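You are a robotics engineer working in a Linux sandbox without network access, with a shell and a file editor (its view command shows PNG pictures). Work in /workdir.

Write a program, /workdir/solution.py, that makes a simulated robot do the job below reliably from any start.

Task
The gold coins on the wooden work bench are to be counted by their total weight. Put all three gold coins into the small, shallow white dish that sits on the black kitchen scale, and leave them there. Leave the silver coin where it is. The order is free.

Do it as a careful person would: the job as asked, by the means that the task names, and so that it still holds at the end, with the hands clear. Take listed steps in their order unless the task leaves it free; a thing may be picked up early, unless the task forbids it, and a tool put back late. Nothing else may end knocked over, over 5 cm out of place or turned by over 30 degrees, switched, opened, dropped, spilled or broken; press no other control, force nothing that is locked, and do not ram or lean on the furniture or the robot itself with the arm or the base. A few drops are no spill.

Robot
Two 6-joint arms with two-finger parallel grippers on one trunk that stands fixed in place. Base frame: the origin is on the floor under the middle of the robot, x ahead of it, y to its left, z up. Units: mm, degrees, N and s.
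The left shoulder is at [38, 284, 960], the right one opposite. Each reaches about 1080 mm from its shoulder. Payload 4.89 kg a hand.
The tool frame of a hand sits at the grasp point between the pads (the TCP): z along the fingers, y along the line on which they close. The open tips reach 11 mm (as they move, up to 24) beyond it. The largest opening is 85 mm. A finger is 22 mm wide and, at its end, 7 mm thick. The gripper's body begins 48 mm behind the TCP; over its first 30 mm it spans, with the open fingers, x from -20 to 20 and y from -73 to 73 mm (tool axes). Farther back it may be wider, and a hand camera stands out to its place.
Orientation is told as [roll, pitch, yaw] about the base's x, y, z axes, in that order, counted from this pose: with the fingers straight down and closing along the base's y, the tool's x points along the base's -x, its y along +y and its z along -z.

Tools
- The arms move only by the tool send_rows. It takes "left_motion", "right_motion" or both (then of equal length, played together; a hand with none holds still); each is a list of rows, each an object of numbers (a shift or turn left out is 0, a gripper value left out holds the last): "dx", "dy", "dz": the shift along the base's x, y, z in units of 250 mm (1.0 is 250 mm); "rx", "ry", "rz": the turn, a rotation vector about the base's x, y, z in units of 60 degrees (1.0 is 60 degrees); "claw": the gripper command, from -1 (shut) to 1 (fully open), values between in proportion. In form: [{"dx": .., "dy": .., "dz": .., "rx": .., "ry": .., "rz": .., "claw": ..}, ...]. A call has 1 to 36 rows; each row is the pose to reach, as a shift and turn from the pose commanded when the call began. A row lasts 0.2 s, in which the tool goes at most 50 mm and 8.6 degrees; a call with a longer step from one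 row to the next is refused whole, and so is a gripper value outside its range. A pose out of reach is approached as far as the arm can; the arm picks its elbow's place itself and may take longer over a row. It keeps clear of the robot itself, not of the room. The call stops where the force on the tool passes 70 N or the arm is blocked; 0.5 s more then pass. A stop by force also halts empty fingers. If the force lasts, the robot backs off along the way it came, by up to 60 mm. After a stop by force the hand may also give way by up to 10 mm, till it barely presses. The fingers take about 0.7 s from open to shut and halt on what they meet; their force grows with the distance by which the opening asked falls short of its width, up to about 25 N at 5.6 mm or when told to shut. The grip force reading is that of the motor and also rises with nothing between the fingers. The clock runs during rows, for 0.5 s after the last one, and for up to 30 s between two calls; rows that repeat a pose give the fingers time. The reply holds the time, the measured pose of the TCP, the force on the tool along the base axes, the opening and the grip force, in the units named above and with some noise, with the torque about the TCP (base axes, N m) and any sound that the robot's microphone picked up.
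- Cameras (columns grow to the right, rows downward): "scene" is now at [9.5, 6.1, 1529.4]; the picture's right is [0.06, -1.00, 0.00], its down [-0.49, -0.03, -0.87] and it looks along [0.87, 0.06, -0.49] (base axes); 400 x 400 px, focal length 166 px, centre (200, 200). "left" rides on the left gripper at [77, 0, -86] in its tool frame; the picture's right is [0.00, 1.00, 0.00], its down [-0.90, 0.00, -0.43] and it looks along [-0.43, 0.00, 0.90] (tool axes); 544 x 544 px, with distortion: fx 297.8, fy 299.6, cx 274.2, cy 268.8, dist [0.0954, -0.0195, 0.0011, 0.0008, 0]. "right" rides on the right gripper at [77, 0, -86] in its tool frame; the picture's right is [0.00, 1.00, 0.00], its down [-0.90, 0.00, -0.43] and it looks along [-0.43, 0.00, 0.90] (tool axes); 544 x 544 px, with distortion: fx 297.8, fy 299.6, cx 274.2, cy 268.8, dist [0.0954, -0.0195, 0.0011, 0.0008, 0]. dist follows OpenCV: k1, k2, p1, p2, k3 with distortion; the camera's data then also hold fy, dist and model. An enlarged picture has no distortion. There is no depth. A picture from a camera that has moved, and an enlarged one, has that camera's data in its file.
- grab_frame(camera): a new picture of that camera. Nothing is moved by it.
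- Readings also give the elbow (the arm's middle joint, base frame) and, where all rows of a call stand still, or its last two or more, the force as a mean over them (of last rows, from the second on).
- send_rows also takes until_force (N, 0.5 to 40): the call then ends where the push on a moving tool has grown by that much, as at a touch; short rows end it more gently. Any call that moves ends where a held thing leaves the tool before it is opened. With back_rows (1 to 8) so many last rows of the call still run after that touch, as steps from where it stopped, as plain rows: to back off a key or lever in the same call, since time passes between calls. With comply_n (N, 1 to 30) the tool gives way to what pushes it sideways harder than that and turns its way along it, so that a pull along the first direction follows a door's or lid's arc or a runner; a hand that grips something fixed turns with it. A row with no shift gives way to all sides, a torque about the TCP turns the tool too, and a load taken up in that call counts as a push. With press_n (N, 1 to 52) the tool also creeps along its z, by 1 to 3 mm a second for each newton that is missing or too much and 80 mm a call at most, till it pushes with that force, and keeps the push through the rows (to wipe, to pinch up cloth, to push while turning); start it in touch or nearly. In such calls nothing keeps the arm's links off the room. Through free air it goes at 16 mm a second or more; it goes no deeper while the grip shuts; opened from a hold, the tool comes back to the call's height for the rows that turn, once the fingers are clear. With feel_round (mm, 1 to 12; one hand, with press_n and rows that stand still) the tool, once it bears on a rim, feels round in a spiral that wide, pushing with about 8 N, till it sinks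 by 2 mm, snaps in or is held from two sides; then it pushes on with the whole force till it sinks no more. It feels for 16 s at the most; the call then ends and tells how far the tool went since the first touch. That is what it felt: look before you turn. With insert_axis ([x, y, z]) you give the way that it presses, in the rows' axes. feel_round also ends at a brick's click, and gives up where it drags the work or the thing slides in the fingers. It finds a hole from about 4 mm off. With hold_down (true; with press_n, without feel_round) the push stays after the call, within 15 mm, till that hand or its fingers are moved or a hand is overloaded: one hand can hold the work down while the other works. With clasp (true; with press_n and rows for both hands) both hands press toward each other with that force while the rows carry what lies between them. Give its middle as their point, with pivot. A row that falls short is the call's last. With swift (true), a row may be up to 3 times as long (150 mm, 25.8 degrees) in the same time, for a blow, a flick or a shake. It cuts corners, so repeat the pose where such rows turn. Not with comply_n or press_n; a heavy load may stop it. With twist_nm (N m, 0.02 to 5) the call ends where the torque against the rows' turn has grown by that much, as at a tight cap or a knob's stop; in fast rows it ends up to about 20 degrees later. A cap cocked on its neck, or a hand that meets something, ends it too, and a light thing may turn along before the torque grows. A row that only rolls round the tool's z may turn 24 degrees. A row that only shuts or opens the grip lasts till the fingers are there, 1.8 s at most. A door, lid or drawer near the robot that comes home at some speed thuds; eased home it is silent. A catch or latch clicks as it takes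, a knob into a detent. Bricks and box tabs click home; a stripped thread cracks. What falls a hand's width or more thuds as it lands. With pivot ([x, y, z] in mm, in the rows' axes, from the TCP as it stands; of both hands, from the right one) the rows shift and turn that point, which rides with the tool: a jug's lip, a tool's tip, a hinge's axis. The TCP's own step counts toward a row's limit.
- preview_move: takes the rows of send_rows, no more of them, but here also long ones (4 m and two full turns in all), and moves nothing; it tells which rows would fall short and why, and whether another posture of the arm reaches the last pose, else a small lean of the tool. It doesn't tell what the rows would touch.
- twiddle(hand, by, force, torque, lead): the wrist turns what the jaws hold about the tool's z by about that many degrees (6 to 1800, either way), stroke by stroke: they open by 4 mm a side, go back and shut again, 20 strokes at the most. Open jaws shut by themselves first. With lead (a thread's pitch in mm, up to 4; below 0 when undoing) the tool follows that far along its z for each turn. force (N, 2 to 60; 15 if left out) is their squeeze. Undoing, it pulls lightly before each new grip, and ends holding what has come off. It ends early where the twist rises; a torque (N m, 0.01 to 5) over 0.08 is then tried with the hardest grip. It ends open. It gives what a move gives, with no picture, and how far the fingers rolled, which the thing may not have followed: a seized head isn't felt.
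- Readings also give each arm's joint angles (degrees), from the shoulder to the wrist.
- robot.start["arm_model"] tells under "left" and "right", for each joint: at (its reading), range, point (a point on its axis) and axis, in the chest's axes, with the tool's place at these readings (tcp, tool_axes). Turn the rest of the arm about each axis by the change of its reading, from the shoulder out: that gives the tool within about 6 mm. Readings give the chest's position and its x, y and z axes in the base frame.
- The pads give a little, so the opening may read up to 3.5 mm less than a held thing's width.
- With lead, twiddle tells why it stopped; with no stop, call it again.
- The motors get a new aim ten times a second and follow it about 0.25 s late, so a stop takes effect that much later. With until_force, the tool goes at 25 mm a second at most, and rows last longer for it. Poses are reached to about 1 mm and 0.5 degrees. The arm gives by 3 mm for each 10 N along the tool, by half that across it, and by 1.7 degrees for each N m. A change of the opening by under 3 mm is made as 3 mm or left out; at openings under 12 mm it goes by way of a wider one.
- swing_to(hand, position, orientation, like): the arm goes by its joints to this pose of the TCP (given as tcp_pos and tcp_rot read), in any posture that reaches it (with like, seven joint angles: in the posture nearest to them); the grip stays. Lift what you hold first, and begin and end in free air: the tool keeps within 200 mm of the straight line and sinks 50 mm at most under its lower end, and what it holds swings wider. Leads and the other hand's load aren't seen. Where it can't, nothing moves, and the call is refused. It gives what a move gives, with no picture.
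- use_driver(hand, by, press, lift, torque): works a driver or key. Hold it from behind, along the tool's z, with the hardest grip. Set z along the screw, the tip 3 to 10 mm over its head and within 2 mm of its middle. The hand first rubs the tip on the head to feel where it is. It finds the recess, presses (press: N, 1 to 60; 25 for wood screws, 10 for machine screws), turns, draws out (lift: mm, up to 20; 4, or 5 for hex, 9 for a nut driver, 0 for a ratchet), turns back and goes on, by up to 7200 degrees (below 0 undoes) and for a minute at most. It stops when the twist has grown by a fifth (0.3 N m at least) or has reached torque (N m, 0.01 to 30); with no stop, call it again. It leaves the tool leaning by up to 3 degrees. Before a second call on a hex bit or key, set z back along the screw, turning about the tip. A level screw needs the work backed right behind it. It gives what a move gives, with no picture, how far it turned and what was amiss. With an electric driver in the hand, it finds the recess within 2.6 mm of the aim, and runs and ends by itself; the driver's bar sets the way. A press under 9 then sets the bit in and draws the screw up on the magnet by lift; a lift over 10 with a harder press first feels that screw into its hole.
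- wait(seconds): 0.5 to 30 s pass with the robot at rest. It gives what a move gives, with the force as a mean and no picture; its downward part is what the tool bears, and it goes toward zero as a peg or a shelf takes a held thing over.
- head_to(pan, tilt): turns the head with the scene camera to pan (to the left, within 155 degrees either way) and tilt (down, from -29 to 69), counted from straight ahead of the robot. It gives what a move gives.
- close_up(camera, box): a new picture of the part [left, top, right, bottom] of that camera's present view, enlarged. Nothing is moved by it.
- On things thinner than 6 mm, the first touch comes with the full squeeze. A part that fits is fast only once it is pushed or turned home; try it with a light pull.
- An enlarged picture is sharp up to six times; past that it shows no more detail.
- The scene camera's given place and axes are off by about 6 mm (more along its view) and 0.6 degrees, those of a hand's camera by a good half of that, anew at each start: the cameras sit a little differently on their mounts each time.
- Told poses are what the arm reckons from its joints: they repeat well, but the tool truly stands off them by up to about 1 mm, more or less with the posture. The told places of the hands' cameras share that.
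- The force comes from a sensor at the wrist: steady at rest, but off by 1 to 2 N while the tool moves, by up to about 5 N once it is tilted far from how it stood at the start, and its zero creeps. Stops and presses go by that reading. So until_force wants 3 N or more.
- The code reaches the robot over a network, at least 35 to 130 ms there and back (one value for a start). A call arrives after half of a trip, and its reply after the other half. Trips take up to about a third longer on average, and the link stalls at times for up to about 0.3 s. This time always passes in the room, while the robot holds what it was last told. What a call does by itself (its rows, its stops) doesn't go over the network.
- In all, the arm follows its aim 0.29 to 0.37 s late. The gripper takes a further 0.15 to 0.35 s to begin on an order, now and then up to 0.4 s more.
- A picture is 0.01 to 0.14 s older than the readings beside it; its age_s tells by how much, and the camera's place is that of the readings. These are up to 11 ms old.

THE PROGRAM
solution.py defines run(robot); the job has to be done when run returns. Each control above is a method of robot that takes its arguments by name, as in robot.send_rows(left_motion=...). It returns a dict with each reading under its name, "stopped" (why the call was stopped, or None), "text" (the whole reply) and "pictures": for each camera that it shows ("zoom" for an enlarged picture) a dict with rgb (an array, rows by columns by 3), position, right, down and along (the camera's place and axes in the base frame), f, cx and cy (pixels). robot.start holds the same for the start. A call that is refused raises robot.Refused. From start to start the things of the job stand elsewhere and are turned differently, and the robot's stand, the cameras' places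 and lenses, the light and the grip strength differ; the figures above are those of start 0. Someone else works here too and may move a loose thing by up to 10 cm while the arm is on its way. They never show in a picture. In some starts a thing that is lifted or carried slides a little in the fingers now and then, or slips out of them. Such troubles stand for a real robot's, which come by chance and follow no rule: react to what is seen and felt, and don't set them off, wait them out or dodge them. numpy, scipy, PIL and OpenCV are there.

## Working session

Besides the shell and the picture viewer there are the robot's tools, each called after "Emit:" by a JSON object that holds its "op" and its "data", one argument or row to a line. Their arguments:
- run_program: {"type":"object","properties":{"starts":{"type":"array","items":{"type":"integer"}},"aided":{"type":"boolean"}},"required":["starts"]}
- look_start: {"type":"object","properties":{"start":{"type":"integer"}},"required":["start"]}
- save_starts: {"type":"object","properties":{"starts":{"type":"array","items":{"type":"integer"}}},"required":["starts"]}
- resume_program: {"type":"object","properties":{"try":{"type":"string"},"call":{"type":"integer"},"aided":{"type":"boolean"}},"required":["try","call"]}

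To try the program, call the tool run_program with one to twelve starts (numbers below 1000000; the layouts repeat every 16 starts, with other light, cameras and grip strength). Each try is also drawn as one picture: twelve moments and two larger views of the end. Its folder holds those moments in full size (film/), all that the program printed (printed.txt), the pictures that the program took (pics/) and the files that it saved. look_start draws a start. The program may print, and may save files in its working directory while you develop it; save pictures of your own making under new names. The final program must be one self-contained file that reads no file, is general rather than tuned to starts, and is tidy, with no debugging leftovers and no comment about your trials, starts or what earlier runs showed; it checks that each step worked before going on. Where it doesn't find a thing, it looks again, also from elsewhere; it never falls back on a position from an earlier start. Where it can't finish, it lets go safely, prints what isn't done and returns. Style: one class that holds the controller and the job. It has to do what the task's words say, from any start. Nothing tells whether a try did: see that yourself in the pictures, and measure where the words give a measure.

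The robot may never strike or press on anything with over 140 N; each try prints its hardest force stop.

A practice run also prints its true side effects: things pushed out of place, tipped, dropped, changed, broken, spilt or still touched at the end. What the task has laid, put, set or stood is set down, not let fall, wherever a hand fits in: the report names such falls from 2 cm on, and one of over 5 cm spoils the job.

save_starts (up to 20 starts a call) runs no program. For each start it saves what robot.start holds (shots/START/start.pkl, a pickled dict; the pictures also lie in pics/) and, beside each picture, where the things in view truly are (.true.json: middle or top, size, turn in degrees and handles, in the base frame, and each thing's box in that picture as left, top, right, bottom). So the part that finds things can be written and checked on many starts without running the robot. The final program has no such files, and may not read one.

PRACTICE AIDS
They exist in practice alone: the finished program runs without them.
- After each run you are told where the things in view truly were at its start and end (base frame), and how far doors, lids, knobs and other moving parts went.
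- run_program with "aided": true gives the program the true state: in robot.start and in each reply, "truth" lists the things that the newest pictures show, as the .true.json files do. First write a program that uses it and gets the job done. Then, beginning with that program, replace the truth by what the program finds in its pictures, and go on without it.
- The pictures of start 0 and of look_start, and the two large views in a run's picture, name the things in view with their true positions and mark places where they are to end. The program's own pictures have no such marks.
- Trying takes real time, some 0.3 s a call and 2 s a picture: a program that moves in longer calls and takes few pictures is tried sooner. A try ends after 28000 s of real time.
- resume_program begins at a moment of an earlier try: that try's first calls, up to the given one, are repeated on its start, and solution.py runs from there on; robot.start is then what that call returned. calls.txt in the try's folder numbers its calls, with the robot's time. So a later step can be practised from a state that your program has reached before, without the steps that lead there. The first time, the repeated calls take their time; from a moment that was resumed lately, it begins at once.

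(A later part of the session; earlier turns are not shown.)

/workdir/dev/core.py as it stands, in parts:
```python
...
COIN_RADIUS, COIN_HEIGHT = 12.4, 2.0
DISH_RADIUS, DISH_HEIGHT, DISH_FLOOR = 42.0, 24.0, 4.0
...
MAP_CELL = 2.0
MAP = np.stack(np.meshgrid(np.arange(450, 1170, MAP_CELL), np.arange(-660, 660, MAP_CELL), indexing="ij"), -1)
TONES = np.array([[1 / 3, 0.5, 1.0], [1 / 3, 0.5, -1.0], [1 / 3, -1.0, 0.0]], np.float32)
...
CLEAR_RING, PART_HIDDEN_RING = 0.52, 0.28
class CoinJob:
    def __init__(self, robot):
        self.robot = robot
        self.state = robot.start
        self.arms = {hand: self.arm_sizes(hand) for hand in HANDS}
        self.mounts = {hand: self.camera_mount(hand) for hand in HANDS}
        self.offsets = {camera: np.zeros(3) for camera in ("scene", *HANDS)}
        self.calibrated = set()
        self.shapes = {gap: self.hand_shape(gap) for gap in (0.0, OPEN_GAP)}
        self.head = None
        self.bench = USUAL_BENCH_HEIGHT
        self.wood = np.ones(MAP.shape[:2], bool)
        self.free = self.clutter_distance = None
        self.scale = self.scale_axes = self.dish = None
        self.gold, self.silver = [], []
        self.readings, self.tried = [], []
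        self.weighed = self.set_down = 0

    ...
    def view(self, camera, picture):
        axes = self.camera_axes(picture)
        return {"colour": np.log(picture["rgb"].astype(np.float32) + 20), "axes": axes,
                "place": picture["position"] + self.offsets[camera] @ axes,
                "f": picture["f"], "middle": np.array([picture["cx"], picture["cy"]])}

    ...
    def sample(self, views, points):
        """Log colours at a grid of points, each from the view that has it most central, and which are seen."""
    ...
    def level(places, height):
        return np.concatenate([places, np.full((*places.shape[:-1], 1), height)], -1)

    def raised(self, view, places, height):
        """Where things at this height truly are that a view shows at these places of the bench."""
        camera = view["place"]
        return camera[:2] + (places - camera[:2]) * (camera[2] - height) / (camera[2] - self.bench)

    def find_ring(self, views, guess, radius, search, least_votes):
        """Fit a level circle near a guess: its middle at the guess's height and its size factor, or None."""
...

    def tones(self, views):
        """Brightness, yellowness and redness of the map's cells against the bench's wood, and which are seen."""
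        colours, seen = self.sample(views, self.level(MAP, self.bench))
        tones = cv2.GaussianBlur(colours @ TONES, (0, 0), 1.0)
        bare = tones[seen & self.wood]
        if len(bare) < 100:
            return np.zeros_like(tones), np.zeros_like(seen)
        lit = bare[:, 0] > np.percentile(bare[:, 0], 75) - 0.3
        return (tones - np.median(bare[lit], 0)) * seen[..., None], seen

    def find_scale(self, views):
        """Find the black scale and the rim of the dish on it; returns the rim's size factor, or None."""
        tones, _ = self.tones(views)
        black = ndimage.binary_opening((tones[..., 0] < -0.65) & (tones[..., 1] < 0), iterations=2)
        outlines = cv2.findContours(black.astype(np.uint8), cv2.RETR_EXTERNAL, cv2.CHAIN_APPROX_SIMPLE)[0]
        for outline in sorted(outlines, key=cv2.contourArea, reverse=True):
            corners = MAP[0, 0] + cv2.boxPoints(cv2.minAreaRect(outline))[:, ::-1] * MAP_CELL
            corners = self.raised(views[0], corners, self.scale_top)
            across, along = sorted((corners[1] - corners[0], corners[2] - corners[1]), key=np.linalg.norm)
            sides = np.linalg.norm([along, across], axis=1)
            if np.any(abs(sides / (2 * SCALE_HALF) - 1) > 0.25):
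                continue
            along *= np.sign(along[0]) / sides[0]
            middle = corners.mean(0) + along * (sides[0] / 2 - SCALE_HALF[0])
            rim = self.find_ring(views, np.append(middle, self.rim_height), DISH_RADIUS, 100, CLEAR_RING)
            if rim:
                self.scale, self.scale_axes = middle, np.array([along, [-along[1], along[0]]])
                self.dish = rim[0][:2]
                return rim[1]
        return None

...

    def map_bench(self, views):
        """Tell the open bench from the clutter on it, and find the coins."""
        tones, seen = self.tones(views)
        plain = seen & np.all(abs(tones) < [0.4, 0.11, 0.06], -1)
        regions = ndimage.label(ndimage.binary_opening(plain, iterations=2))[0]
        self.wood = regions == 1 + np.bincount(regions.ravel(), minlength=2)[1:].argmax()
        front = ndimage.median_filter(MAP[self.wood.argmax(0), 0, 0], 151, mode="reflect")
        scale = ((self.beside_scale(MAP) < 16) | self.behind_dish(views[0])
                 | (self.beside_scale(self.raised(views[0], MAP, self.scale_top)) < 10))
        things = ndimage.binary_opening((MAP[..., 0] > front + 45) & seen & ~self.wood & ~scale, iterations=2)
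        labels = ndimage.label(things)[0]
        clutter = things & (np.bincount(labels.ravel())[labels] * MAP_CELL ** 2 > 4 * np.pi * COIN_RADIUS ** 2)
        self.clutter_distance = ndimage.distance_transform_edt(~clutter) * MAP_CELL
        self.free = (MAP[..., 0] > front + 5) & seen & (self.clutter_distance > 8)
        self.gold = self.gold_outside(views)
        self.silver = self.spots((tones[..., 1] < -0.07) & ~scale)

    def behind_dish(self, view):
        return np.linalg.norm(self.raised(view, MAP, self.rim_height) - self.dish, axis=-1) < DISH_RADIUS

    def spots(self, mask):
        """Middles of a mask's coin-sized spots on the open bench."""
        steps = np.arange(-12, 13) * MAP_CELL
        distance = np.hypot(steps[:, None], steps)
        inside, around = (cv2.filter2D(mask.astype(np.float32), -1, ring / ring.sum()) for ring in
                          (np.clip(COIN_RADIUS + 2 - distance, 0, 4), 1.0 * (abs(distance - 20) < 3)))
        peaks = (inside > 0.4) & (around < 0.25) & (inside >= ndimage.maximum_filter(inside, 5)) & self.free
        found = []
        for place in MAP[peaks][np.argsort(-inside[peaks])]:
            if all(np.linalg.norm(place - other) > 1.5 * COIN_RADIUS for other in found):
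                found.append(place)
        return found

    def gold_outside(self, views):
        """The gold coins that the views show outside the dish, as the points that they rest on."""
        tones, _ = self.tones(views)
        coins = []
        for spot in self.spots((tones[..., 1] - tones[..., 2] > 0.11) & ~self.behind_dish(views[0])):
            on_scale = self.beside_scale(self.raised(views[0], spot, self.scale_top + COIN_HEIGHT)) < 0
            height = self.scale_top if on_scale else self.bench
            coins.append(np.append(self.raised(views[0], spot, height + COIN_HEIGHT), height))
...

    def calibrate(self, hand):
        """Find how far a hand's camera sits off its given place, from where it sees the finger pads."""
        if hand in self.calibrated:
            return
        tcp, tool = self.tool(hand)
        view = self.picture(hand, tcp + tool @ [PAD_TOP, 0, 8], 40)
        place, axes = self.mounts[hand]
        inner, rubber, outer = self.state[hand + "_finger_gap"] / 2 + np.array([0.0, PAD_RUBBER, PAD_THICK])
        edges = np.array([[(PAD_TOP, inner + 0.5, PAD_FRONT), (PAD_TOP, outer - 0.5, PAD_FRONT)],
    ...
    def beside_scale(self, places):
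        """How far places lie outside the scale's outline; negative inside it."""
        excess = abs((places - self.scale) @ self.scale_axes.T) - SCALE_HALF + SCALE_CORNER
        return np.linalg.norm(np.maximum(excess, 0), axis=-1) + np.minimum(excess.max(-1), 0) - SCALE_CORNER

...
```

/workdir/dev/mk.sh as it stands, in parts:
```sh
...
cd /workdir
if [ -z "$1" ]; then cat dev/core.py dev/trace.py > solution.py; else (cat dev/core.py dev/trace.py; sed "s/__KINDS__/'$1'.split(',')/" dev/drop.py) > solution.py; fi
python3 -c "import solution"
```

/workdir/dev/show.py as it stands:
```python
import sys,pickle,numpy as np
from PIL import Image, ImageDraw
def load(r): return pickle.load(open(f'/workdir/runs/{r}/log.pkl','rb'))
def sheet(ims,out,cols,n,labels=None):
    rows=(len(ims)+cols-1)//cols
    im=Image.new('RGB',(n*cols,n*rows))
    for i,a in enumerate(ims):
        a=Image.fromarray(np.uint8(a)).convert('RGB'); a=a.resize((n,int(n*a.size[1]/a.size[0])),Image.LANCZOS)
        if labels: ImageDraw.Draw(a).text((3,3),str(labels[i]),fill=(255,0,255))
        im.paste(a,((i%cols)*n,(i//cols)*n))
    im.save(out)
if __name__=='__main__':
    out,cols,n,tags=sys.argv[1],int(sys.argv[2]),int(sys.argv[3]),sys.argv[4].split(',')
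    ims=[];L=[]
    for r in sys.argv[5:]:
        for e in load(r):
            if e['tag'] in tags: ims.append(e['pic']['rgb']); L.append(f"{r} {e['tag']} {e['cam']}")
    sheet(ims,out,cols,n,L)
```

View /tmp/a.png

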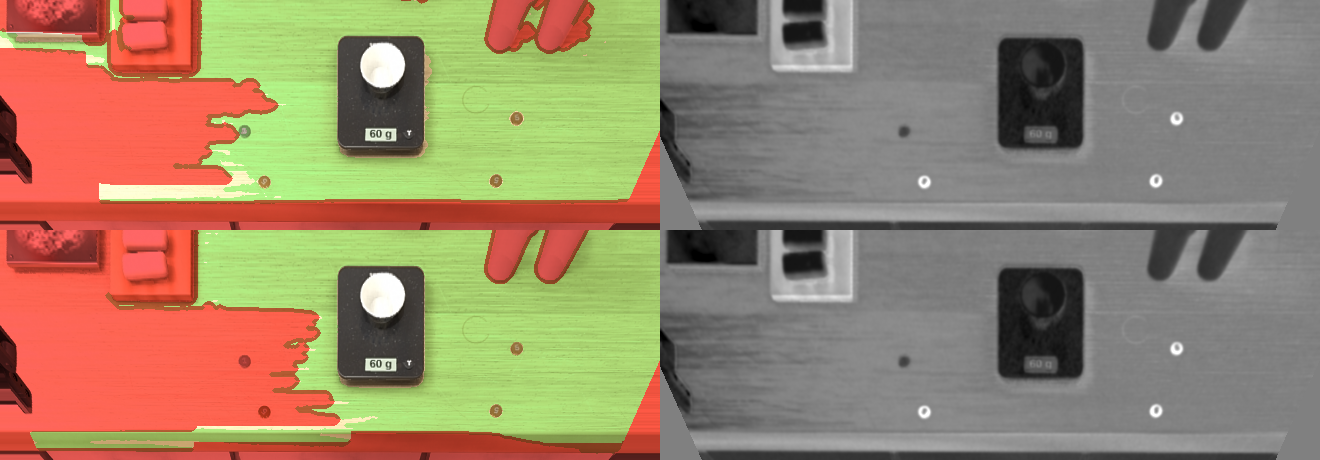

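Emit:
{"op": "run_program", "data": {
  "starts": [106,114,104,125,143,116,111,128,117,132],
  "aided": true
}}

```text
start 106: the program ran to its end; ended at 16 s after 13 calls; force stops 0; side effects: none; picture: runs/017_start106/film.png
truly, at the start (base frame, mm): coin middle [751.0, -210.0, 801.0], turned -78.0 degrees; cake dish top [920.0, 38.0, 822.0], turned -90.0 degrees; coin middle [850.0, 221.0, 801.0], turned -113.0 degrees; coin middle [896.0, -262.0, 801.0], turned -165.0 degrees; coin middle [840.0, 308.0, 801.0], turned -90.0 degrees
truly, at the end (base frame, mm): coin middle [751.0, -210.0, 801.0], turned -78.0 degrees; cake dish top [920.0, 38.0, 822.0], turned -90.0 degrees; coin middle [850.0, 221.0, 801.0], turned -113.0 degrees; coin middle [896.0, -262.0, 801.0], turned -165.0 degrees
truly, parts that move: kitchen scale tare button slides from 0 (shut) to 2 (open) mm: -0 at the start, -0 to -0 on the way, -0 at the end

start 114: the program ran to its end; ended at 17 s after 13 calls; force stops 0; side effects: none; picture: runs/017_start114/film.png
truly, at the start (base frame, mm): coin middle [745.0, -63.0, 801.0], turned 90.0 degrees; cake dish top [870.0, 149.0, 822.0], turned -90.0 degrees; coin middle [739.0, 386.0, 801.0], turned -33.0 degrees; coin middle [869.0, -95.0, 801.0], turned 131.0 degrees
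truly, at the end (base frame, mm): coin middle [745.0, -63.0, 801.0], turned 90.0 degrees; cake dish top [870.0, 149.0, 822.0], turned -90.0 degrees; coin middle [739.0, 386.0, 801.0], turned -33.0 degrees; coin middle [869.0, -95.0, 801.0], turned 131.0 degrees
truly, parts that move: kitchen scale tare button slides from 0 (shut) to 2 (open) mm: -0 at the start, -0 to -0 on the way, -0 at the end

start 104: the program ran to its end; ended at 17 s after 13 calls; force stops 0; side effects: none; picture: runs/017_start104/film.png
truly, at the start (base frame, mm): coin middle [680.0, -232.0, 801.0], turned 164.0 degrees; cake dish top [870.0, 17.0, 822.0], turned -90.0 degrees; coin middle [714.0, 136.0, 801.0], turned -113.0 degrees; coin middle [847.0, -326.0, 801.0], turned 124.0 degrees
truly, at the end (base frame, mm): coin middle [680.0, -232.0, 801.0], turned 164.0 degrees; cake dish top [870.0, 17.0, 822.0], turned -90.0 degrees; coin middle [714.0, 136.0, 801.0], turned -113.0 degrees; coin middle [847.0, -326.0, 801.0], turned 124.0 degrees
truly, parts that move: kitchen scale tare button slides from 0 (shut) to 2 (open) mm: -0 at the start, -0 to -0 on the way, -0 at the end

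start 125: the program ran to its end; ended at 18 s after 13 calls; force stops 0; side effects: none; picture: runs/017_start125/film.png
truly, at the start (base frame, mm): coin middle [822.0, -180.0, 801.0], turned 111.0 degrees; cake dish top [870.0, 76.0, 822.0], turned -90.0 degrees; coin middle [703.0, 203.0, 801.0], turned -149.0 degrees; coin middle [838.0, -268.0, 801.0], turned 141.0 degrees; kitchen scale tare button middle [764.0, 21.0, 819.0], slid to -0.0 (shut 0.0, open 2.0); coin middle [790.0, 346.0, 801.0], turned -90.0 degrees
truly, at the end (base frame, mm): coin middle [822.0, -180.0, 801.0], turned 111.0 degrees; cake dish top [870.0, 76.0, 822.0], turned -90.0 degrees; coin middle [703.0, 203.0, 801.0], turned -149.0 degrees; coin middle [838.0, -268.0, 801.0], turned 141.0 degrees
truly, parts that move: kitchen scale tare button slides from 0 (shut) to 2 (open) mm: -0 at the start, -0 to -0 on the way, -0 at the end

start 143: the program ran to its end; ended at 18 s after 13 calls; force stops 0; side effects: none; picture: runs/017_start143/film.png
truly, at the start (base frame, mm): coin middle [753.0, -80.0, 801.0], turned 15.0 degrees; cake dish top [870.0, 41.0, 822.0], turned -90.0 degrees; coin middle [779.0, 188.0, 801.0], turned -175.0 degrees; coin middle [869.0, -114.0, 801.0], turned -174.0 degrees; coin middle [790.0, 311.0, 801.0], turned -90.0 degrees; kitchen scale tare button middle [764.0, -14.0, 819.0], slid to -0.0 (shut 0.0, open 2.0); sauce dish middle [870.0, 41.0, 830.0], turned -90.0 degrees; kitchen scale middle [850.0, 41.0, 809.0], turned -90.0 degrees; stiff noodle dough bar middle [950.0, 410.0, 821.0], turned -86.0 degrees
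truly, at the end (base frame, mm): coin middle [753.0, -80.0, 801.0], turned 15.0 degrees; cake dish top [870.0, 41.0, 822.0], turned -90.0 degrees; coin middle [779.0, 188.0, 801.0], turned -175.0 degrees; coin middle [869.0, -114.0, 801.0], turned -174.0 degrees
truly, parts that move: kitchen scale tare button slides from 0 (shut) to 2 (open) mm: -0 at the start, -0 to -0 on the way, -0 at the end

start 116: the program ran to its end; ended at 18 s after 13 calls; force stops 0; side effects: none; picture: runs/017_start116/film.png
truly, at the start (base frame, mm): coin middle [613.0, -113.0, 801.0], turned 10.0 degrees; cake dish top [752.0, 50.0, 822.0], turned -90.0 degrees; coin middle [736.0, 271.0, 801.0], turned -165.0 degrees; coin middle [786.0, -209.0, 801.0], turned 67.0 degrees; coin middle [672.0, 320.0, 801.0], turned -90.0 degrees; sauce dish middle [752.0, 50.0, 830.0], turned -90.0 degrees; kitchen scale tare button middle [646.0, -5.0, 819.0], slid to -0.0 (shut 0.0, open 2.0); kitchen scale middle [732.0, 50.0, 809.0], turned -90.0 degrees; stiff noodle dough bar middle [900.0, 360.0, 821.0], turned -86.0 degrees
truly, at the end (base frame, mm): coin middle [613.0, -113.0, 801.0], turned 10.0 degrees; cake dish top [752.0, 50.0, 822.0], turned -90.0 degrees; coin middle [736.0, 271.0, 801.0], turned -165.0 degrees; coin middle [786.0, -209.0, 801.0], turned 67.0 degrees; coin middle [672.0, 320.0, 801.0], turned -90.0 degrees
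truly, parts that move: kitchen scale tare button slides from 0 (shut) to 2 (open) mm: -0 at the start, -0 to -0 on the way, -0 at the end

start 111: the program ran to its end; ended at 18 s after 13 calls; force stops 0; side effects: none; picture: runs/017_start111/film.png
truly, at the start (base frame, mm): coin middle [753.0, -80.0, 801.0], turned 15.0 degrees; cake dish top [870.0, 41.0, 822.0], turned -90.0 degrees; coin middle [779.0, 188.0, 801.0], turned -175.0 degrees; coin middle [869.0, -114.0, 801.0], turned -174.0 degrees; coin middle [790.0, 311.0, 801.0], turned -90.0 degrees; stiff noodle dough bar middle [950.0, 410.0, 821.0], turned -86.0 degrees
truly, at the end (base frame, mm): coin middle [753.0, -80.0, 801.0], turned 15.0 degrees; cake dish top [870.0, 41.0, 822.0], turned -90.0 degrees; coin middle [779.0, 188.0, 801.0], turned -175.0 degrees; coin middle [869.0, -114.0, 801.0], turned -174.0 degrees
truly, parts that move: kitchen scale tare button slides from 0 (shut) to 2 (open) mm: -0 at the start, -0 to -0 on the way, -0 at the end

start 128: the program ran to its end; ended at 18 s after 13 calls; force stops 0; side effects: none; picture: runs/017_start128/film.png
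truly, at the start (base frame, mm): coin middle [750.0, -134.0, 801.0], turned -146.0 degrees; cake dish top [808.0, 0.0, 822.0], turned -90.0 degrees; coin middle [813.0, 149.0, 801.0], turned 116.0 degrees; coin middle [885.0, -233.0, 801.0], turned 12.0 degrees; kitchen scale tare button middle [702.0, -55.0, 819.0], slid to -0.0 (shut 0.0, open 2.0); coin middle [728.0, 270.0, 801.0], turned -90.0 degrees; sauce dish middle [808.0, 0.0, 830.0], turned -90.0 degrees; kitchen scale middle [788.0, 0.0, 809.0], turned -90.0 degrees; takeaway cup middle [980.0, -390.0, 848.0], turned -90.0 degrees
truly, at the end (base frame, mm): coin middle [750.0, -134.0, 801.0], turned -146.0 degrees; cake dish top [808.0, 0.0, 822.0], turned -90.0 degrees; coin middle [813.0, 149.0, 801.0], turned 116.0 degrees; coin middle [885.0, -233.0, 801.0], turned 12.0 degrees; coin middle [728.0, 270.0, 801.0], turned -90.0 degrees
truly, parts that move: kitchen scale tare button slides from 0 (shut) to 2 (open) mm: -0 at the start, -0 to -0 on the way, -0 at the end

start 117: the program ran to its end; ended at 17 s after 13 calls; force stops 0; side effects: none; picture: runs/017_start117/film.png
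truly, at the start (base frame, mm): coin middle [731.0, -49.0, 801.0], turned 149.0 degrees; cake dish top [920.0, 7.0, 822.0], turned -90.0 degrees; coin middle [754.0, 133.0, 801.0], turned -126.0 degrees; coin middle [860.0, -223.0, 801.0], turned -100.0 degrees; coin middle [840.0, 277.0, 801.0], turned -90.0 degrees; kitchen scale tare button middle [814.0, -48.0, 819.0], slid to -0.0 (shut 0.0, open 2.0); kitchen scale middle [900.0, 7.0, 809.0], turned -90.0 degrees; sauce dish middle [920.0, 7.0, 830.0], turned -90.0 degrees
truly, at the end (base frame, mm): coin middle [731.0, -49.0, 801.0], turned 149.0 degrees; cake dish top [920.0, 7.0, 822.0], turned -90.0 degrees; coin middle [754.0, 133.0, 801.0], turned -126.0 degrees; coin middle [860.0, -223.0, 801.0], turned -100.0 degrees
truly, parts that move: kitchen scale tare button slides from 0 (shut) to 2 (open) mm: -0 at the start, -0 to -0 on the way, -0 at the end

start 132: the program ran to its end; ended at 17 s after 13 calls; force stops 0; side effects: none; picture: runs/017_start132/film.png
truly, at the start (base frame, mm): coin middle [613.0, -113.0, 801.0], turned 10.0 degrees; cake dish top [752.0, 50.0, 822.0], turned -90.0 degrees; coin middle [736.0, 271.0, 801.0], turned -165.0 degrees; coin middle [786.0, -209.0, 801.0], turned 67.0 degrees; coin middle [672.0, 320.0, 801.0], turned -90.0 degrees; takeaway cup middle [930.0, -340.0, 848.0], turned -90.0 degrees; takeaway cup middle [930.0, -440.0, 848.0], turned -90.0 degrees; kitchen scale tare button middle [646.0, -5.0, 819.0], slid to -0.0 (shut 0.0, open 2.0); kitchen scale middle [732.0, 50.0, 809.0], turned -90.0 degrees; sauce dish middle [752.0, 50.0, 830.0], turned -90.0 degrees; takeaway cup middle [1020.0, -390.0, 848.0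], turned -90.0 degrees; clip drawer middle [796.0, -428.0, 667.0], slid to 0.0 (shut 0.0, open 328.0); stiff noodle dough bar middle [900.0, 360.0, 821.0], turned -86.0 degrees
truly, at the end (base frame, mm): coin middle [613.0, -113.0, 801.0], turned 10.0 degrees; cake dish top [752.0, 50.0, 822.0], turned -90.0 degrees; coin middle [736.0, 271.0, 801.0], turned -165.0 degrees; coin middle [786.0, -209.0, 801.0], turned 67.0 degrees; coin middle [672.0, 320.0, 801.0], turned -90.0 degrees
truly, parts that move: kitchen scale tare button slides from 0 (shut) to 2 (open) mm: -0 at the start, -0 to -0 on the way, -0 at the end; clip drawer slides from 0 (shut) to 328 (open) mm: 0 at the start, 0 to 0 on the way, 0 at the end
```

```bash
cd /workdir/dev && cat > data.py <<'EOF'
import sys; sys.path.insert(0,'/workdir/dev')
from show import *
import glob,json,os
from core import *
np.set_printoptions(suppress=True,precision=2,linewidth=170)
def pic(f):
    d=json.load(open(f[:-4]+'.json')); p={k:(np.array(v,float) if isinstance(v,list) and k!='dist' else v) for k,v in d.items()}; p['rgb']=np.array(Image.open(f).convert('RGB')); return p
def zooms(run): return [dict(pic(f),n=int(os.path.basename(f)[:3])) for f in sorted(glob.glob(run+'/pics/*_zoom.png'))]
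def surveys(run):
    ps=[p for p in zooms(run) if p['position'][2]>1400]; out=[]; i=0
    while i+2<len(ps):
        if ps[i+2]['n']==ps[i]['n']+2: out.append(ps[i:i+3]); i+=3
        else: i+=1
    return out
def truth(n):
    C={};D=None
    for m in range(n%16,160,16):
        for f in glob.glob(f'/workdir/shots/{m}/pics/*.true.json'):
            for t in json.load(open(f))['things']:
                if t['name']=='cake dish': D=np.array(t['top'],float)
                if t['name']=='coin' and abs(t['yaw']+90)>.3: C[tuple(np.round(np.array(t['centre'])/5))]=np.array(t['centre'],float)
    G=[]
    for c in C.values():
        if all(np.linalg.norm(c-g)>10 for g in G): G.append(c)
    return G,D
def job(n):
    class R: start=pickle.load(open(f'/workdir/shots/{n%16}/start.pkl','rb'))
    return CoinJob(R)
def firsts():
    for r in sorted(glob.glob('/workdir/runs/0[1-9]*'),reverse=True):
        n=int(r.split('start')[1])
        if os.path.exists(r+'/log.pkl'): yield r,n,[e['pic'] for e in load(r.split('/')[-1]) if e['tag']=='scenezoom'][:3]
        elif surveys(r): yield r,n,surveys(r)[0]
def registered(n,ps):
    j=job(n); G,D=truth(n); V=[j.view('scene',p) for p in ps]
    if not j.find_scale(V): return j,None
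    ray=j.rim-V[0]['place']; to=D+[0,0,20]-V[0]['place']; j.offsets['scene']+=V[0]['axes']@(to-ray*np.linalg.norm(to)/np.linalg.norm(ray))
    V=[j.view('scene',p) for p in ps]; j.find_scale(V); return j,V
def rgb(j,V): return np.exp(j.sample(V,j.level(MAP,800.))[0])-20
def grid(ims,cols,out='/tmp/a.png',w=1500):
    ims=[np.uint8(np.clip(a,0,255))[::-1,::-1] for a in ims]; ims+=[ims[0]*0]*(-len(ims)%cols)
    I=Image.fromarray(np.vstack([np.hstack(ims[i:i+cols]) for i in range(0,len(ims),cols)])); I.resize((w,w*I.size[1]//I.size[0]),Image.LANCZOS).save(out)
EOF
cat > t_edge.py <<'EOF'
from data import *
ims=[]
for r,n,ps in firsts():
    if n not in(106,114,39,104,143,111): continue
    j,V=registered(n,ps); print(n,V is not None)
    if V is None: V=[j.view('scene',p) for p in ps]
    c,seen=j.sample(V,j.level(MAP,800.)); t=cv2.GaussianBlur(c@TONES,(0,0),1.5)
    g=np.hypot(np.gradient(t,axis=0),np.gradient(t,axis=1))
    ims+=[rgb(j,V),g*255/[.08,.03,.02]]
grid(ims,4,w=1800)
EOF
python3 t_edge.py
```

```text
143 True
114 True
111 True
106 True
104 True
39 True
```

View /tmp/a.png

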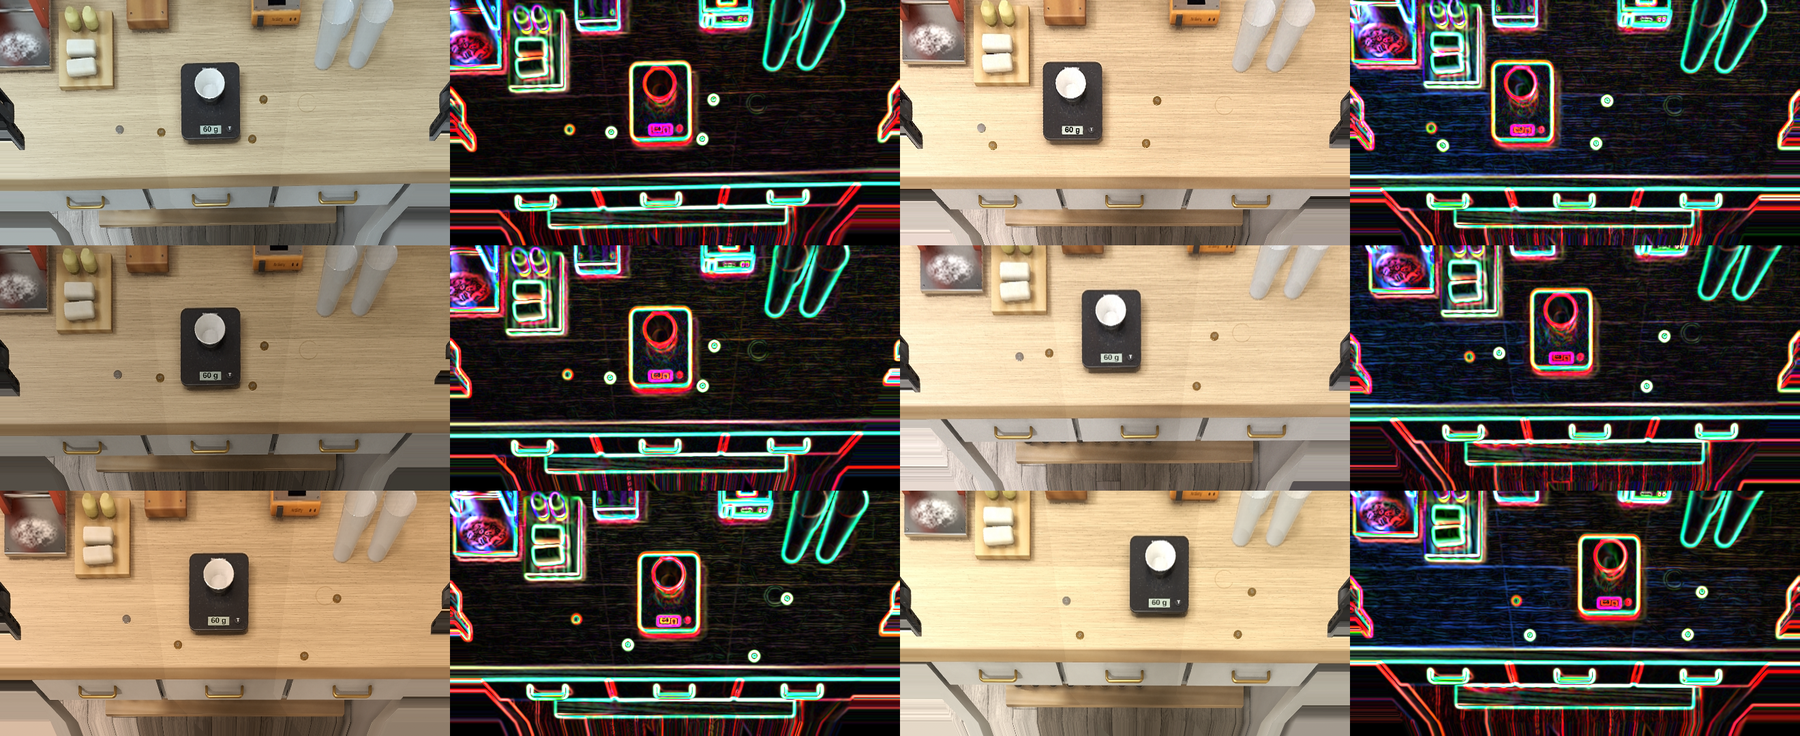

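```bash
cd /workdir && python3 - <<'EOF'
s=open('dev/core.py').read()
def rep(a,b):
    global s
    assert s.count(a)==1,(s.count(a),a)
    s=s.replace(a,b)
a=s.index("    def tones(self, views):"); b=s.index("    def find_scale(self, views):")
s=s[:a]+'''    def tones(self, views):
        """Brightness, yellowness and redness of the map's cells against the bare bench, and which cells are bare."""
        colours, seen = self.sample(views, self.level(MAP, self.bench))
        tones = colours @ TONES
        slopes = np.array(np.gradient(cv2.GaussianBlur(tones[..., :2], (0, 0), 1.5), axis=(0, 1))) / [0.05, 0.016]
        smooth = ndimage.binary_opening(seen & (np.sum(slopes ** 2, axis=(0, 3)) < 1), iterations=2)
        regions, count = ndimage.label(smooth)
        if not count:
            raise RuntimeError("the bench is not in view")
        bare = regions == 1 + ndimage.sum_labels(np.exp(tones[..., 0]), regions, np.arange(count) + 1).argmax()
        return (cv2.GaussianBlur(tones, (0, 0), 1.0) - np.median(tones[bare], 0)) * seen[..., None], bare

'''+s[b:]
a=s.index("    def map_bench(self, views):"); b=s.index("    def calibrate(self, hand):")
s=s[:a]+'''    def map_bench(self, views):
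        """Tell the open bench from the clutter on it, and find the coins."""
        tones, bare = self.tones(views)
        front = ndimage.median_filter(MAP[bare.argmax(0), 0, 0], 201, mode="reflect")
        scale = ((self.beside_scale(MAP) < 20) | (self.from_dish(views[0], self.dish) < DISH_RADIUS + 8)
                 | (self.beside_scale(self.raised(views[0], MAP, self.scale_top)) < 12))
        things = ndimage.binary_opening((MAP[..., 0] > front + 45) & ~bare & ~scale, iterations=2)
        labels = ndimage.label(things)[0]
        clutter = things & (np.bincount(labels.ravel())[labels] * MAP_CELL ** 2 > 6 * np.pi * COIN_RADIUS ** 2)
        self.clutter_distance = ndimage.distance_transform_edt(~clutter) * MAP_CELL
        self.free = (MAP[..., 0] > front + 5) & (self.clutter_distance > 8)
        self.gold = self.gold_outside(views)
        self.silver = self.spots((tones[..., 1] < -0.07) & things)

    def from_dish(self, view, dish):
        """How far from the dish's middle the line of sight to each cell of the map passes the rim's height."""
        return np.linalg.norm(self.raised(view, MAP, self.rim_height) - dish, axis=-1)

    def spots(self, mask, least_fill=0.4):
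        """Middles of a mask's spots on the open bench that are no larger than a coin."""
        steps = np.arange(-12, 13) * MAP_CELL
        distance = np.hypot(steps[:, None], steps)
        inside, around = (cv2.filter2D(mask.astype(np.float32), -1, ring / ring.sum()) for ring in
                          (np.clip(COIN_RADIUS + 2 - distance, 0, 4), 1.0 * (abs(distance - 20) < 3)))
        peaks = (inside > least_fill) & (around < 0.25) & (inside >= ndimage.maximum_filter(inside, 5)) & self.free
        found = []
        for place in MAP[peaks][np.argsort(-inside[peaks])]:
            if all(np.linalg.norm(place - other) > 1.5 * COIN_RADIUS for other in found):
                found.append(place)
        return found

    def gold_outside(self, views):
        """The gold coins that the views show outside the dish, as the points that they rest on."""
        tones, _ = self.tones(views)
        rim = self.find_ring(views, self.rim, DISH_RADIUS, 15, CLEAR_RING)
        beyond_rim = self.from_dish(views[0], rim[0][:2] if rim else self.dish) - DISH_RADIUS
        on_black = self.beside_scale(self.raised(views[0], MAP, self.scale_top)) < -10
        gold = (tones[..., 1] - tones[..., 2] > np.where(on_black, 0.04, 0.11)) & (beyond_rim > 0)
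        coins = []
        for spot in self.spots(gold, np.where(on_black, 0.06, 0.35)):
            on_scale = self.beside_scale(self.raised(views[0], spot, self.scale_top + COIN_HEIGHT)) < 0
            height = self.scale_top if on_scale else self.bench
            coins.append(np.append(self.raised(views[0], spot, height + COIN_HEIGHT), height))
        return coins

'''+s[b:]
rep("        self.wood = np.ones(MAP.shape[:2], bool)\n","")
open('dev/core.py','w').write(s)
EOF
cd dev && cat > t_see.py <<'EOF'
from data import *
ims=[];bad=0;N=0;E=[]
for r,n,ps in firsts():
    G,D=truth(n); j,V=registered(n,ps); N+=1
    if V is None: print(n,'NO SCALE'); continue
    j.map_bench(V); S=D[:2]+[-80,270]
    e=[min(np.linalg.norm(g[:2]-c[:2]) for g in j.gold or [np.zeros(3)]) for c in G]; E+=e
    es=[round(np.linalg.norm(s-S)) for s in j.silver]
    room=min(j.clutter_distance[tuple(((c[:2]-MAP[0,0])/2).astype(int))] for c in G)
    if len(j.gold)!=3 or max(e)>9 or len(es)!=1 or es[0]>10 or room<60 or np.abs(j.scale-D[:2]+[20,0]).max()>3.5: print(n,len(G),len(j.gold),np.round(e),'silver',es,'room',round(room),j.scale-D[:2]+[20,0])
    a=rgb(j,V); a[j.tones(V)[1]]*=[.7,1,.7]; a[~j.free]*=[1,.4,.4]; ims.append(a)
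print(N,np.mean(E),np.max(E))
grid(ims[:36],6,w=1800)
EOF
python3 t_see.py
```

```text
143 3 4 [5. 3. 5.] silver [2] room 178 [-0.73 -1.1 ]
117 3 4 [1. 2. 1.] silver [5] room 177 [-0.1  -0.09]
111 3 4 [2. 2. 3.] silver [5] room 184 [-0.59 -0.9 ]
104 3 4 [2. 0. 4.] silver [3] room 109 [-0.77 -0.21]
38 3 4 [2. 2. 5.] silver [3] room 97 [2.48 0.  ]
30 3 4 [3. 2. 6.] silver [1] room 96 [-0.76 -1.19]
29 3 3 [5. 4. 7.] silver [11] room 149 [ 0.83 -1.04]
2 3 5 [1. 1. 4.] silver [6] room 171 [ 0.68 -1.46]
12 3 4 [0. 3. 1.] silver [6] room 112 [-2.81 -0.29]
36 2.653303457634239 8.70691581778808
```

View /tmp/a.png

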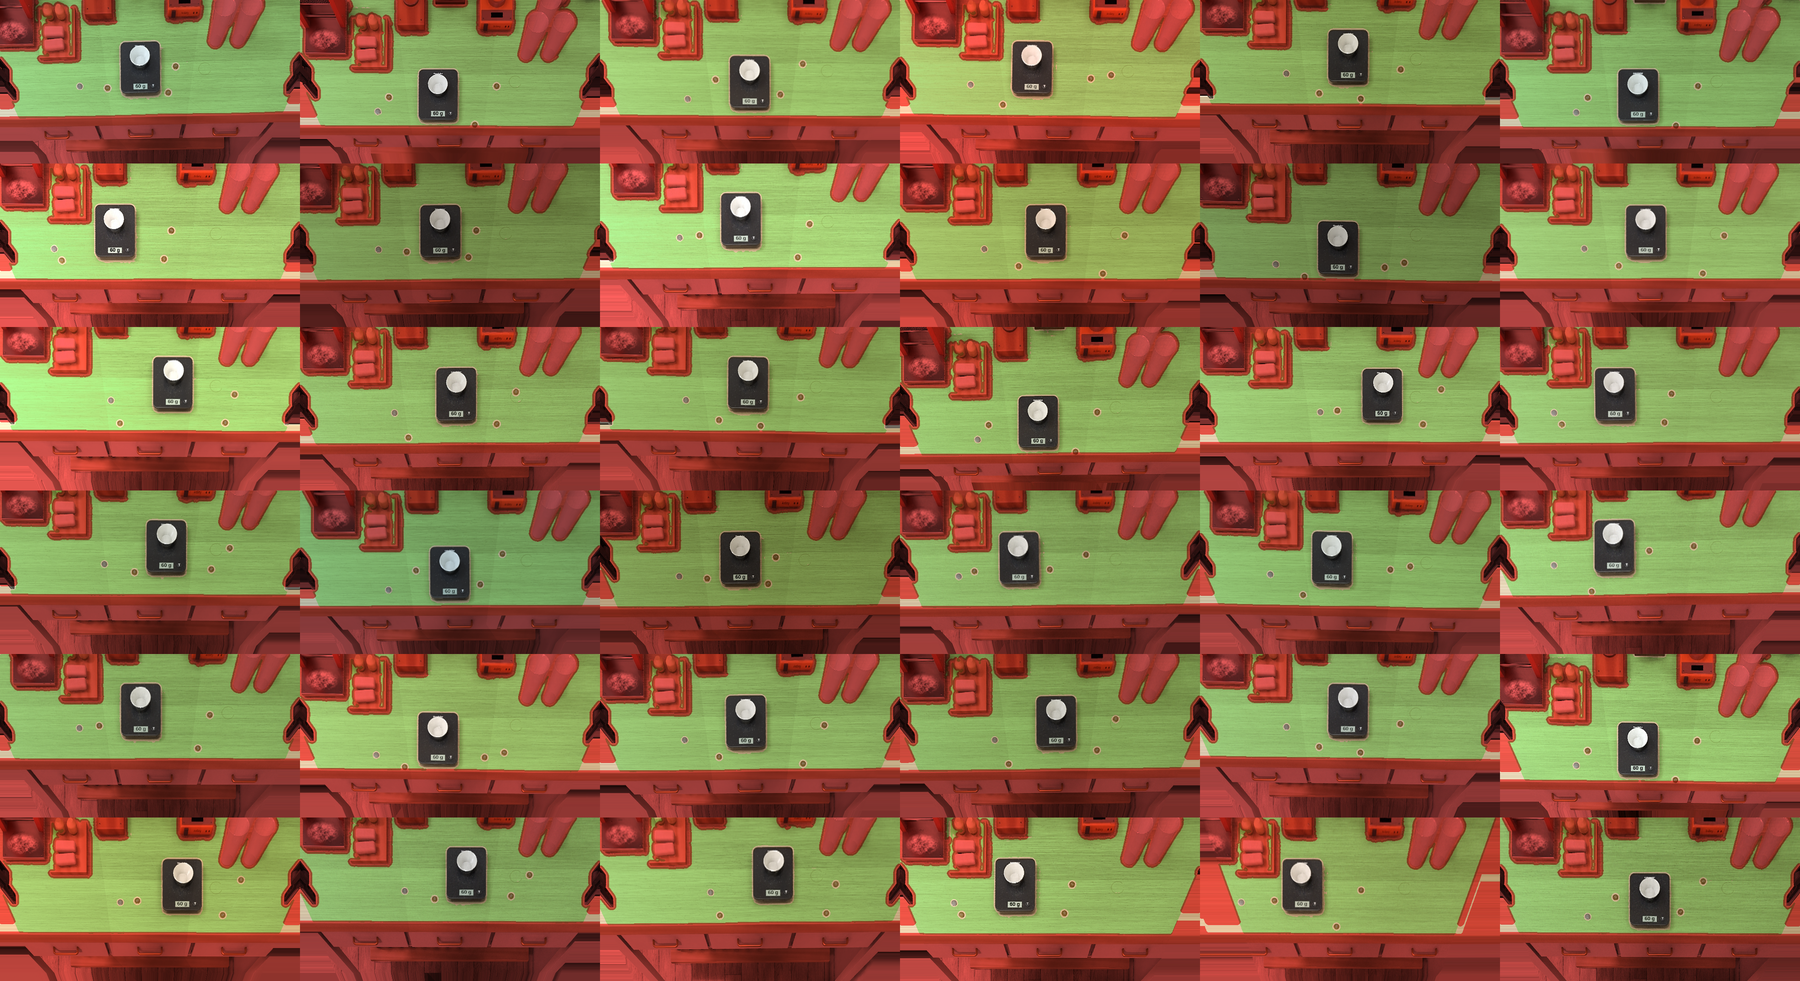

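```bash
cd /workdir && python3 - <<'EOF'
s=open('dev/core.py').read()
def rep(a,b):
    global s
    assert s.count(a)==1,(s.count(a),a)
    s=s.replace(a,b)
rep("def spots(self, mask, least_fill=0.4):","def spots(self, mask):")
rep("(inside > least_fill)","(inside > 0.35)")
rep("(MAP[..., 0] > front + 5)","(MAP[..., 0] > front - 8)")
rep('''        gold = (tones[..., 1] - tones[..., 2] > np.where(on_black, 0.04, 0.11)) & (beyond_rim > 0)
        coins = []
        for spot in self.spots(gold, np.where(on_black, 0.06, 0.35)):
''','''        goldness = tones[..., 1] - tones[..., 2]
        coins = []
        for spot in self.spots(np.where(on_black, 5 * (goldness > 0.04), goldness > 0.11) * (beyond_rim > 0)):
''')
open('dev/core.py','w').write(s)
EOF
cd dev && python3 t_see.py; cat > t_all.py <<'EOF'
from data import *
# every survey and every wide hand view of the given runs
for r in sorted(sum([glob.glob('/workdir/runs/'+a) for a in sys.argv[1:]],[])):
    n=int(r.split('start')[1]); S=surveys(r); j,V=registered(n,S[0]); out=[]
    items=[(s[0]['n'],'S',s) for s in S]+[(p['n'],'H',[p]) for p in zooms(r) if p['position'][2]<1400 and p['f']<330 and len(p['rgb'])>500]
    last=None
    for k,kind,ps in sorted(items,key=lambda t:t[0]):
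        if kind=='S':
            V=[j.view('scene',p) for p in ps]; j.find_scale(V); j.map_bench(V); g=j.gold
        else:
            V=[j.view('left',ps[0])]; g=j.gold_outside(V)
            g=[np.append(c,100*(j.find_ring(V,c+[0,0,2],COIN_RADIUS,10,0),j.last_ring[0])[1]) for c in g]
        txt=str([[int(v) for v in np.delete(c,2)] for c in g]).replace(' ','')
        if kind=='H' or len(g)!=last: out.append(f'{kind}{k}{txt}')
        if kind=='S': last=len(g)
    print(n,*out)
EOF
python3 t_all.py '012_*' '013_*' '017_*'
```

```text
143 3 4 [5. 3. 5.] silver [2] room 178 [-0.73 -1.1 ]
117 3 4 [1. 2. 1.] silver [5] room 177 [-0.1  -0.09]
111 3 4 [2. 2. 3.] silver [5] room 184 [-0.59 -0.9 ]
104 3 4 [2. 0. 4.] silver [3] room 109 [-0.77 -0.21]
38 3 4 [2. 2. 5.] silver [3] room 97 [2.48 0.  ]
30 3 4 [3. 2. 6.] silver [1] room 96 [-0.76 -1.19]
29 3 3 [5. 4. 7.] silver [11] room 149 [ 0.83 -1.04]
2 3 5 [1. 1. 4.] silver [6] room 171 [ 0.68 -1.46]
12 3 4 [0. 3. 1.] silver [6] room 112 [-2.81 -0.29]
36 2.653303457634239 8.70691581778808
32 S6[[751,-133],[887,-231],[813,147]] S16[[1086,243],[885,-231],[751,-133],[813,147]] S43[[1088,243],[887,-231],[813,147]] S69[[1090,243],[885,-231]] S95[[1090,245]]
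33 S6[[911,-351],[819,-269],[805,67]] S42[[911,-351],[819,-269]] S65[[911,-351]] S88[]
34 S6[[745,-63],[871,-95],[737,384]] S16[[871,-95],[745,-63],[1096,299],[737,384]] S37[[745,-63],[737,384],[1096,299]] S54[[831,25],[735,384]] S84[[735,384]] S107[] H111[] H127[] H143[] H158[] H173[] H188[] H209[]
35 S6[[737,-321],[891,-400],[797,53]] S40[[891,-400],[737,-321]] S66[[891,-400]] S89[]
36 S6[[791,-209],[616,-113],[735,267]] S64[[791,-207],[735,269]] S130[[746,91]] H137[] H141[[732,86,57]] S143[[746,91],[1037,293]] H149[[726,95,16]] H153[[732,85,53]] S155[[746,91]] H161[[729,96,14]] H164[[732,84,55]] H168[[733,90,17]] H172[]
37 S6[[857,-223],[729,-47],[755,135]] S65[[857,-223],[755,135]] S129[[857,-223]] S175[]
38 S6[[765,-17],[739,-205],[879,-291],[680,181]] S16[[739,-205],[879,-291],[680,181]] S65[[879,-291],[680,181]] S112[[680,181]] S172[]
39 S6[[741,131],[743,-331],[869,-372]] S64[[743,-331],[741,129]] S89[[741,131]]
40 S6[[682,-233],[716,135],[849,-327]] S65[[682,-233],[847,-327]] S112[[847,-327]] S156[]
41 S6[[729,-239],[709,-153],[668,197]] S92[[709,-153],[729,-239]] S154[[729,-239]] S209[]
104 S6[[849,-329],[682,-233],[714,135],[762,29]] H10[[713,136,88]] H14[[683,-226,84],[848,-319,91]]
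106 S6[[753,-211],[899,-263],[849,221]] H10[[846,220,93]] H14[[896,-265,93],[753,-214,84]]
111 S6[[753,-81],[1086,345],[777,189],[871,-115]] H10[[757,-80,95],[781,188,93],[872,-114,94]] H14[[751,-84,82],[864,-118,91]]
114 S6[[745,-61],[871,-95],[739,384]] H10[[745,-68,93],[870,-100,96],[737,379,75]] H14[[741,-60,81],[864,-90,95]]
116 S6[[614,-115],[787,-211],[735,273]] H10[[731,269,95]] H14[[783,-210,93]]
117 S6[[818,17],[859,-223],[755,133],[731,-47]] H10[[733,-42,95],[755,136,94]] H14[[735,-46,80],[864,-222,94]]
125 S6[[835,-269],[819,-179],[706,205]] H10[[699,206,81]] H14[[820,-182,91],[836,-269,90]]
128 S6[[885,-233],[749,-133],[815,149]] H10[[806,150,97]] H14[[747,-130,87],[880,-230,96]]
132 S6[[618,-109],[787,-205],[737,267]] H10[[731,273,95]] H14[[783,-208,92]]
143 S6[[873,-113],[757,-81],[1082,343],[777,185]] H10[[747,-80,93],[860,-112,94],[769,188,95]] H14[[749,-78,84],[864,-112,93]]
```

```bash
cd /workdir/dev && cat > t_feat.py <<'EOF'
from data import *
T=[];F=[];H=[];ims=[]
def feat(j,V,c):
    t,bare=j.tones(V); m=(np.linalg.norm(MAP-c[:2],axis=-1)<11)&(t[...,1]-t[...,2]>.11)
    return [*np.median(t[m],0),bare[m].mean()] if m.any() else [0,0,0,0]
for r in sorted(glob.glob('/workdir/runs/01[237]_*')):
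    n=int(r.split('start')[1]); S=surveys(r); j,V=registered(n,S[0]); G,D=truth(n)
    for i,s in enumerate(S[:3]):
        V=[j.view('scene',p) for p in s]; j.find_scale(V); j.map_bench(V)
        for c in j.gold:
            if c[0]>1000:
                F.append(feat(j,V,c)); a=rgb(j,V); b=a.copy(); b[j.tones(V)[1]]*=[.7,1,.7]; b[~j.free]*=[1,.4,.4]
                if i<2: ims+=[a[220:360,400:600],b[220:360,400:600]]
            elif i==0 and c[2]<810: T.append(feat(j,V,c))
    for p in zooms(r):
        if p['position'][2]<1400 and p['f']<330 and n>100:
            V=[j.view('left',p)]; H+=[feat(j,V,c) for c in j.gold_outside(V)]
for nm,a in(('true',T),('false',F),('hand',H)): print(nm,len(a),np.min(a,0),np.median(a,0),np.max(a,0))
grid(ims,4,w=1000)
EOF
python3 t_feat.py
```

```text
true 60 [-0.66  0.24  0.06  0.  ] [-0.58  0.31  0.11  0.  ] [-0.38  0.37  0.14  0.  ]
false 6 [-0.18  0.17  0.05  0.95] [-0.17  0.17  0.06  0.98] [-0.16  0.18  0.06  1.  ]
hand 35 [-0.55  0.17  0.01  0.  ] [-0.41  0.27  0.08  0.  ] [-0.12  0.33  0.13  0.  ]
```

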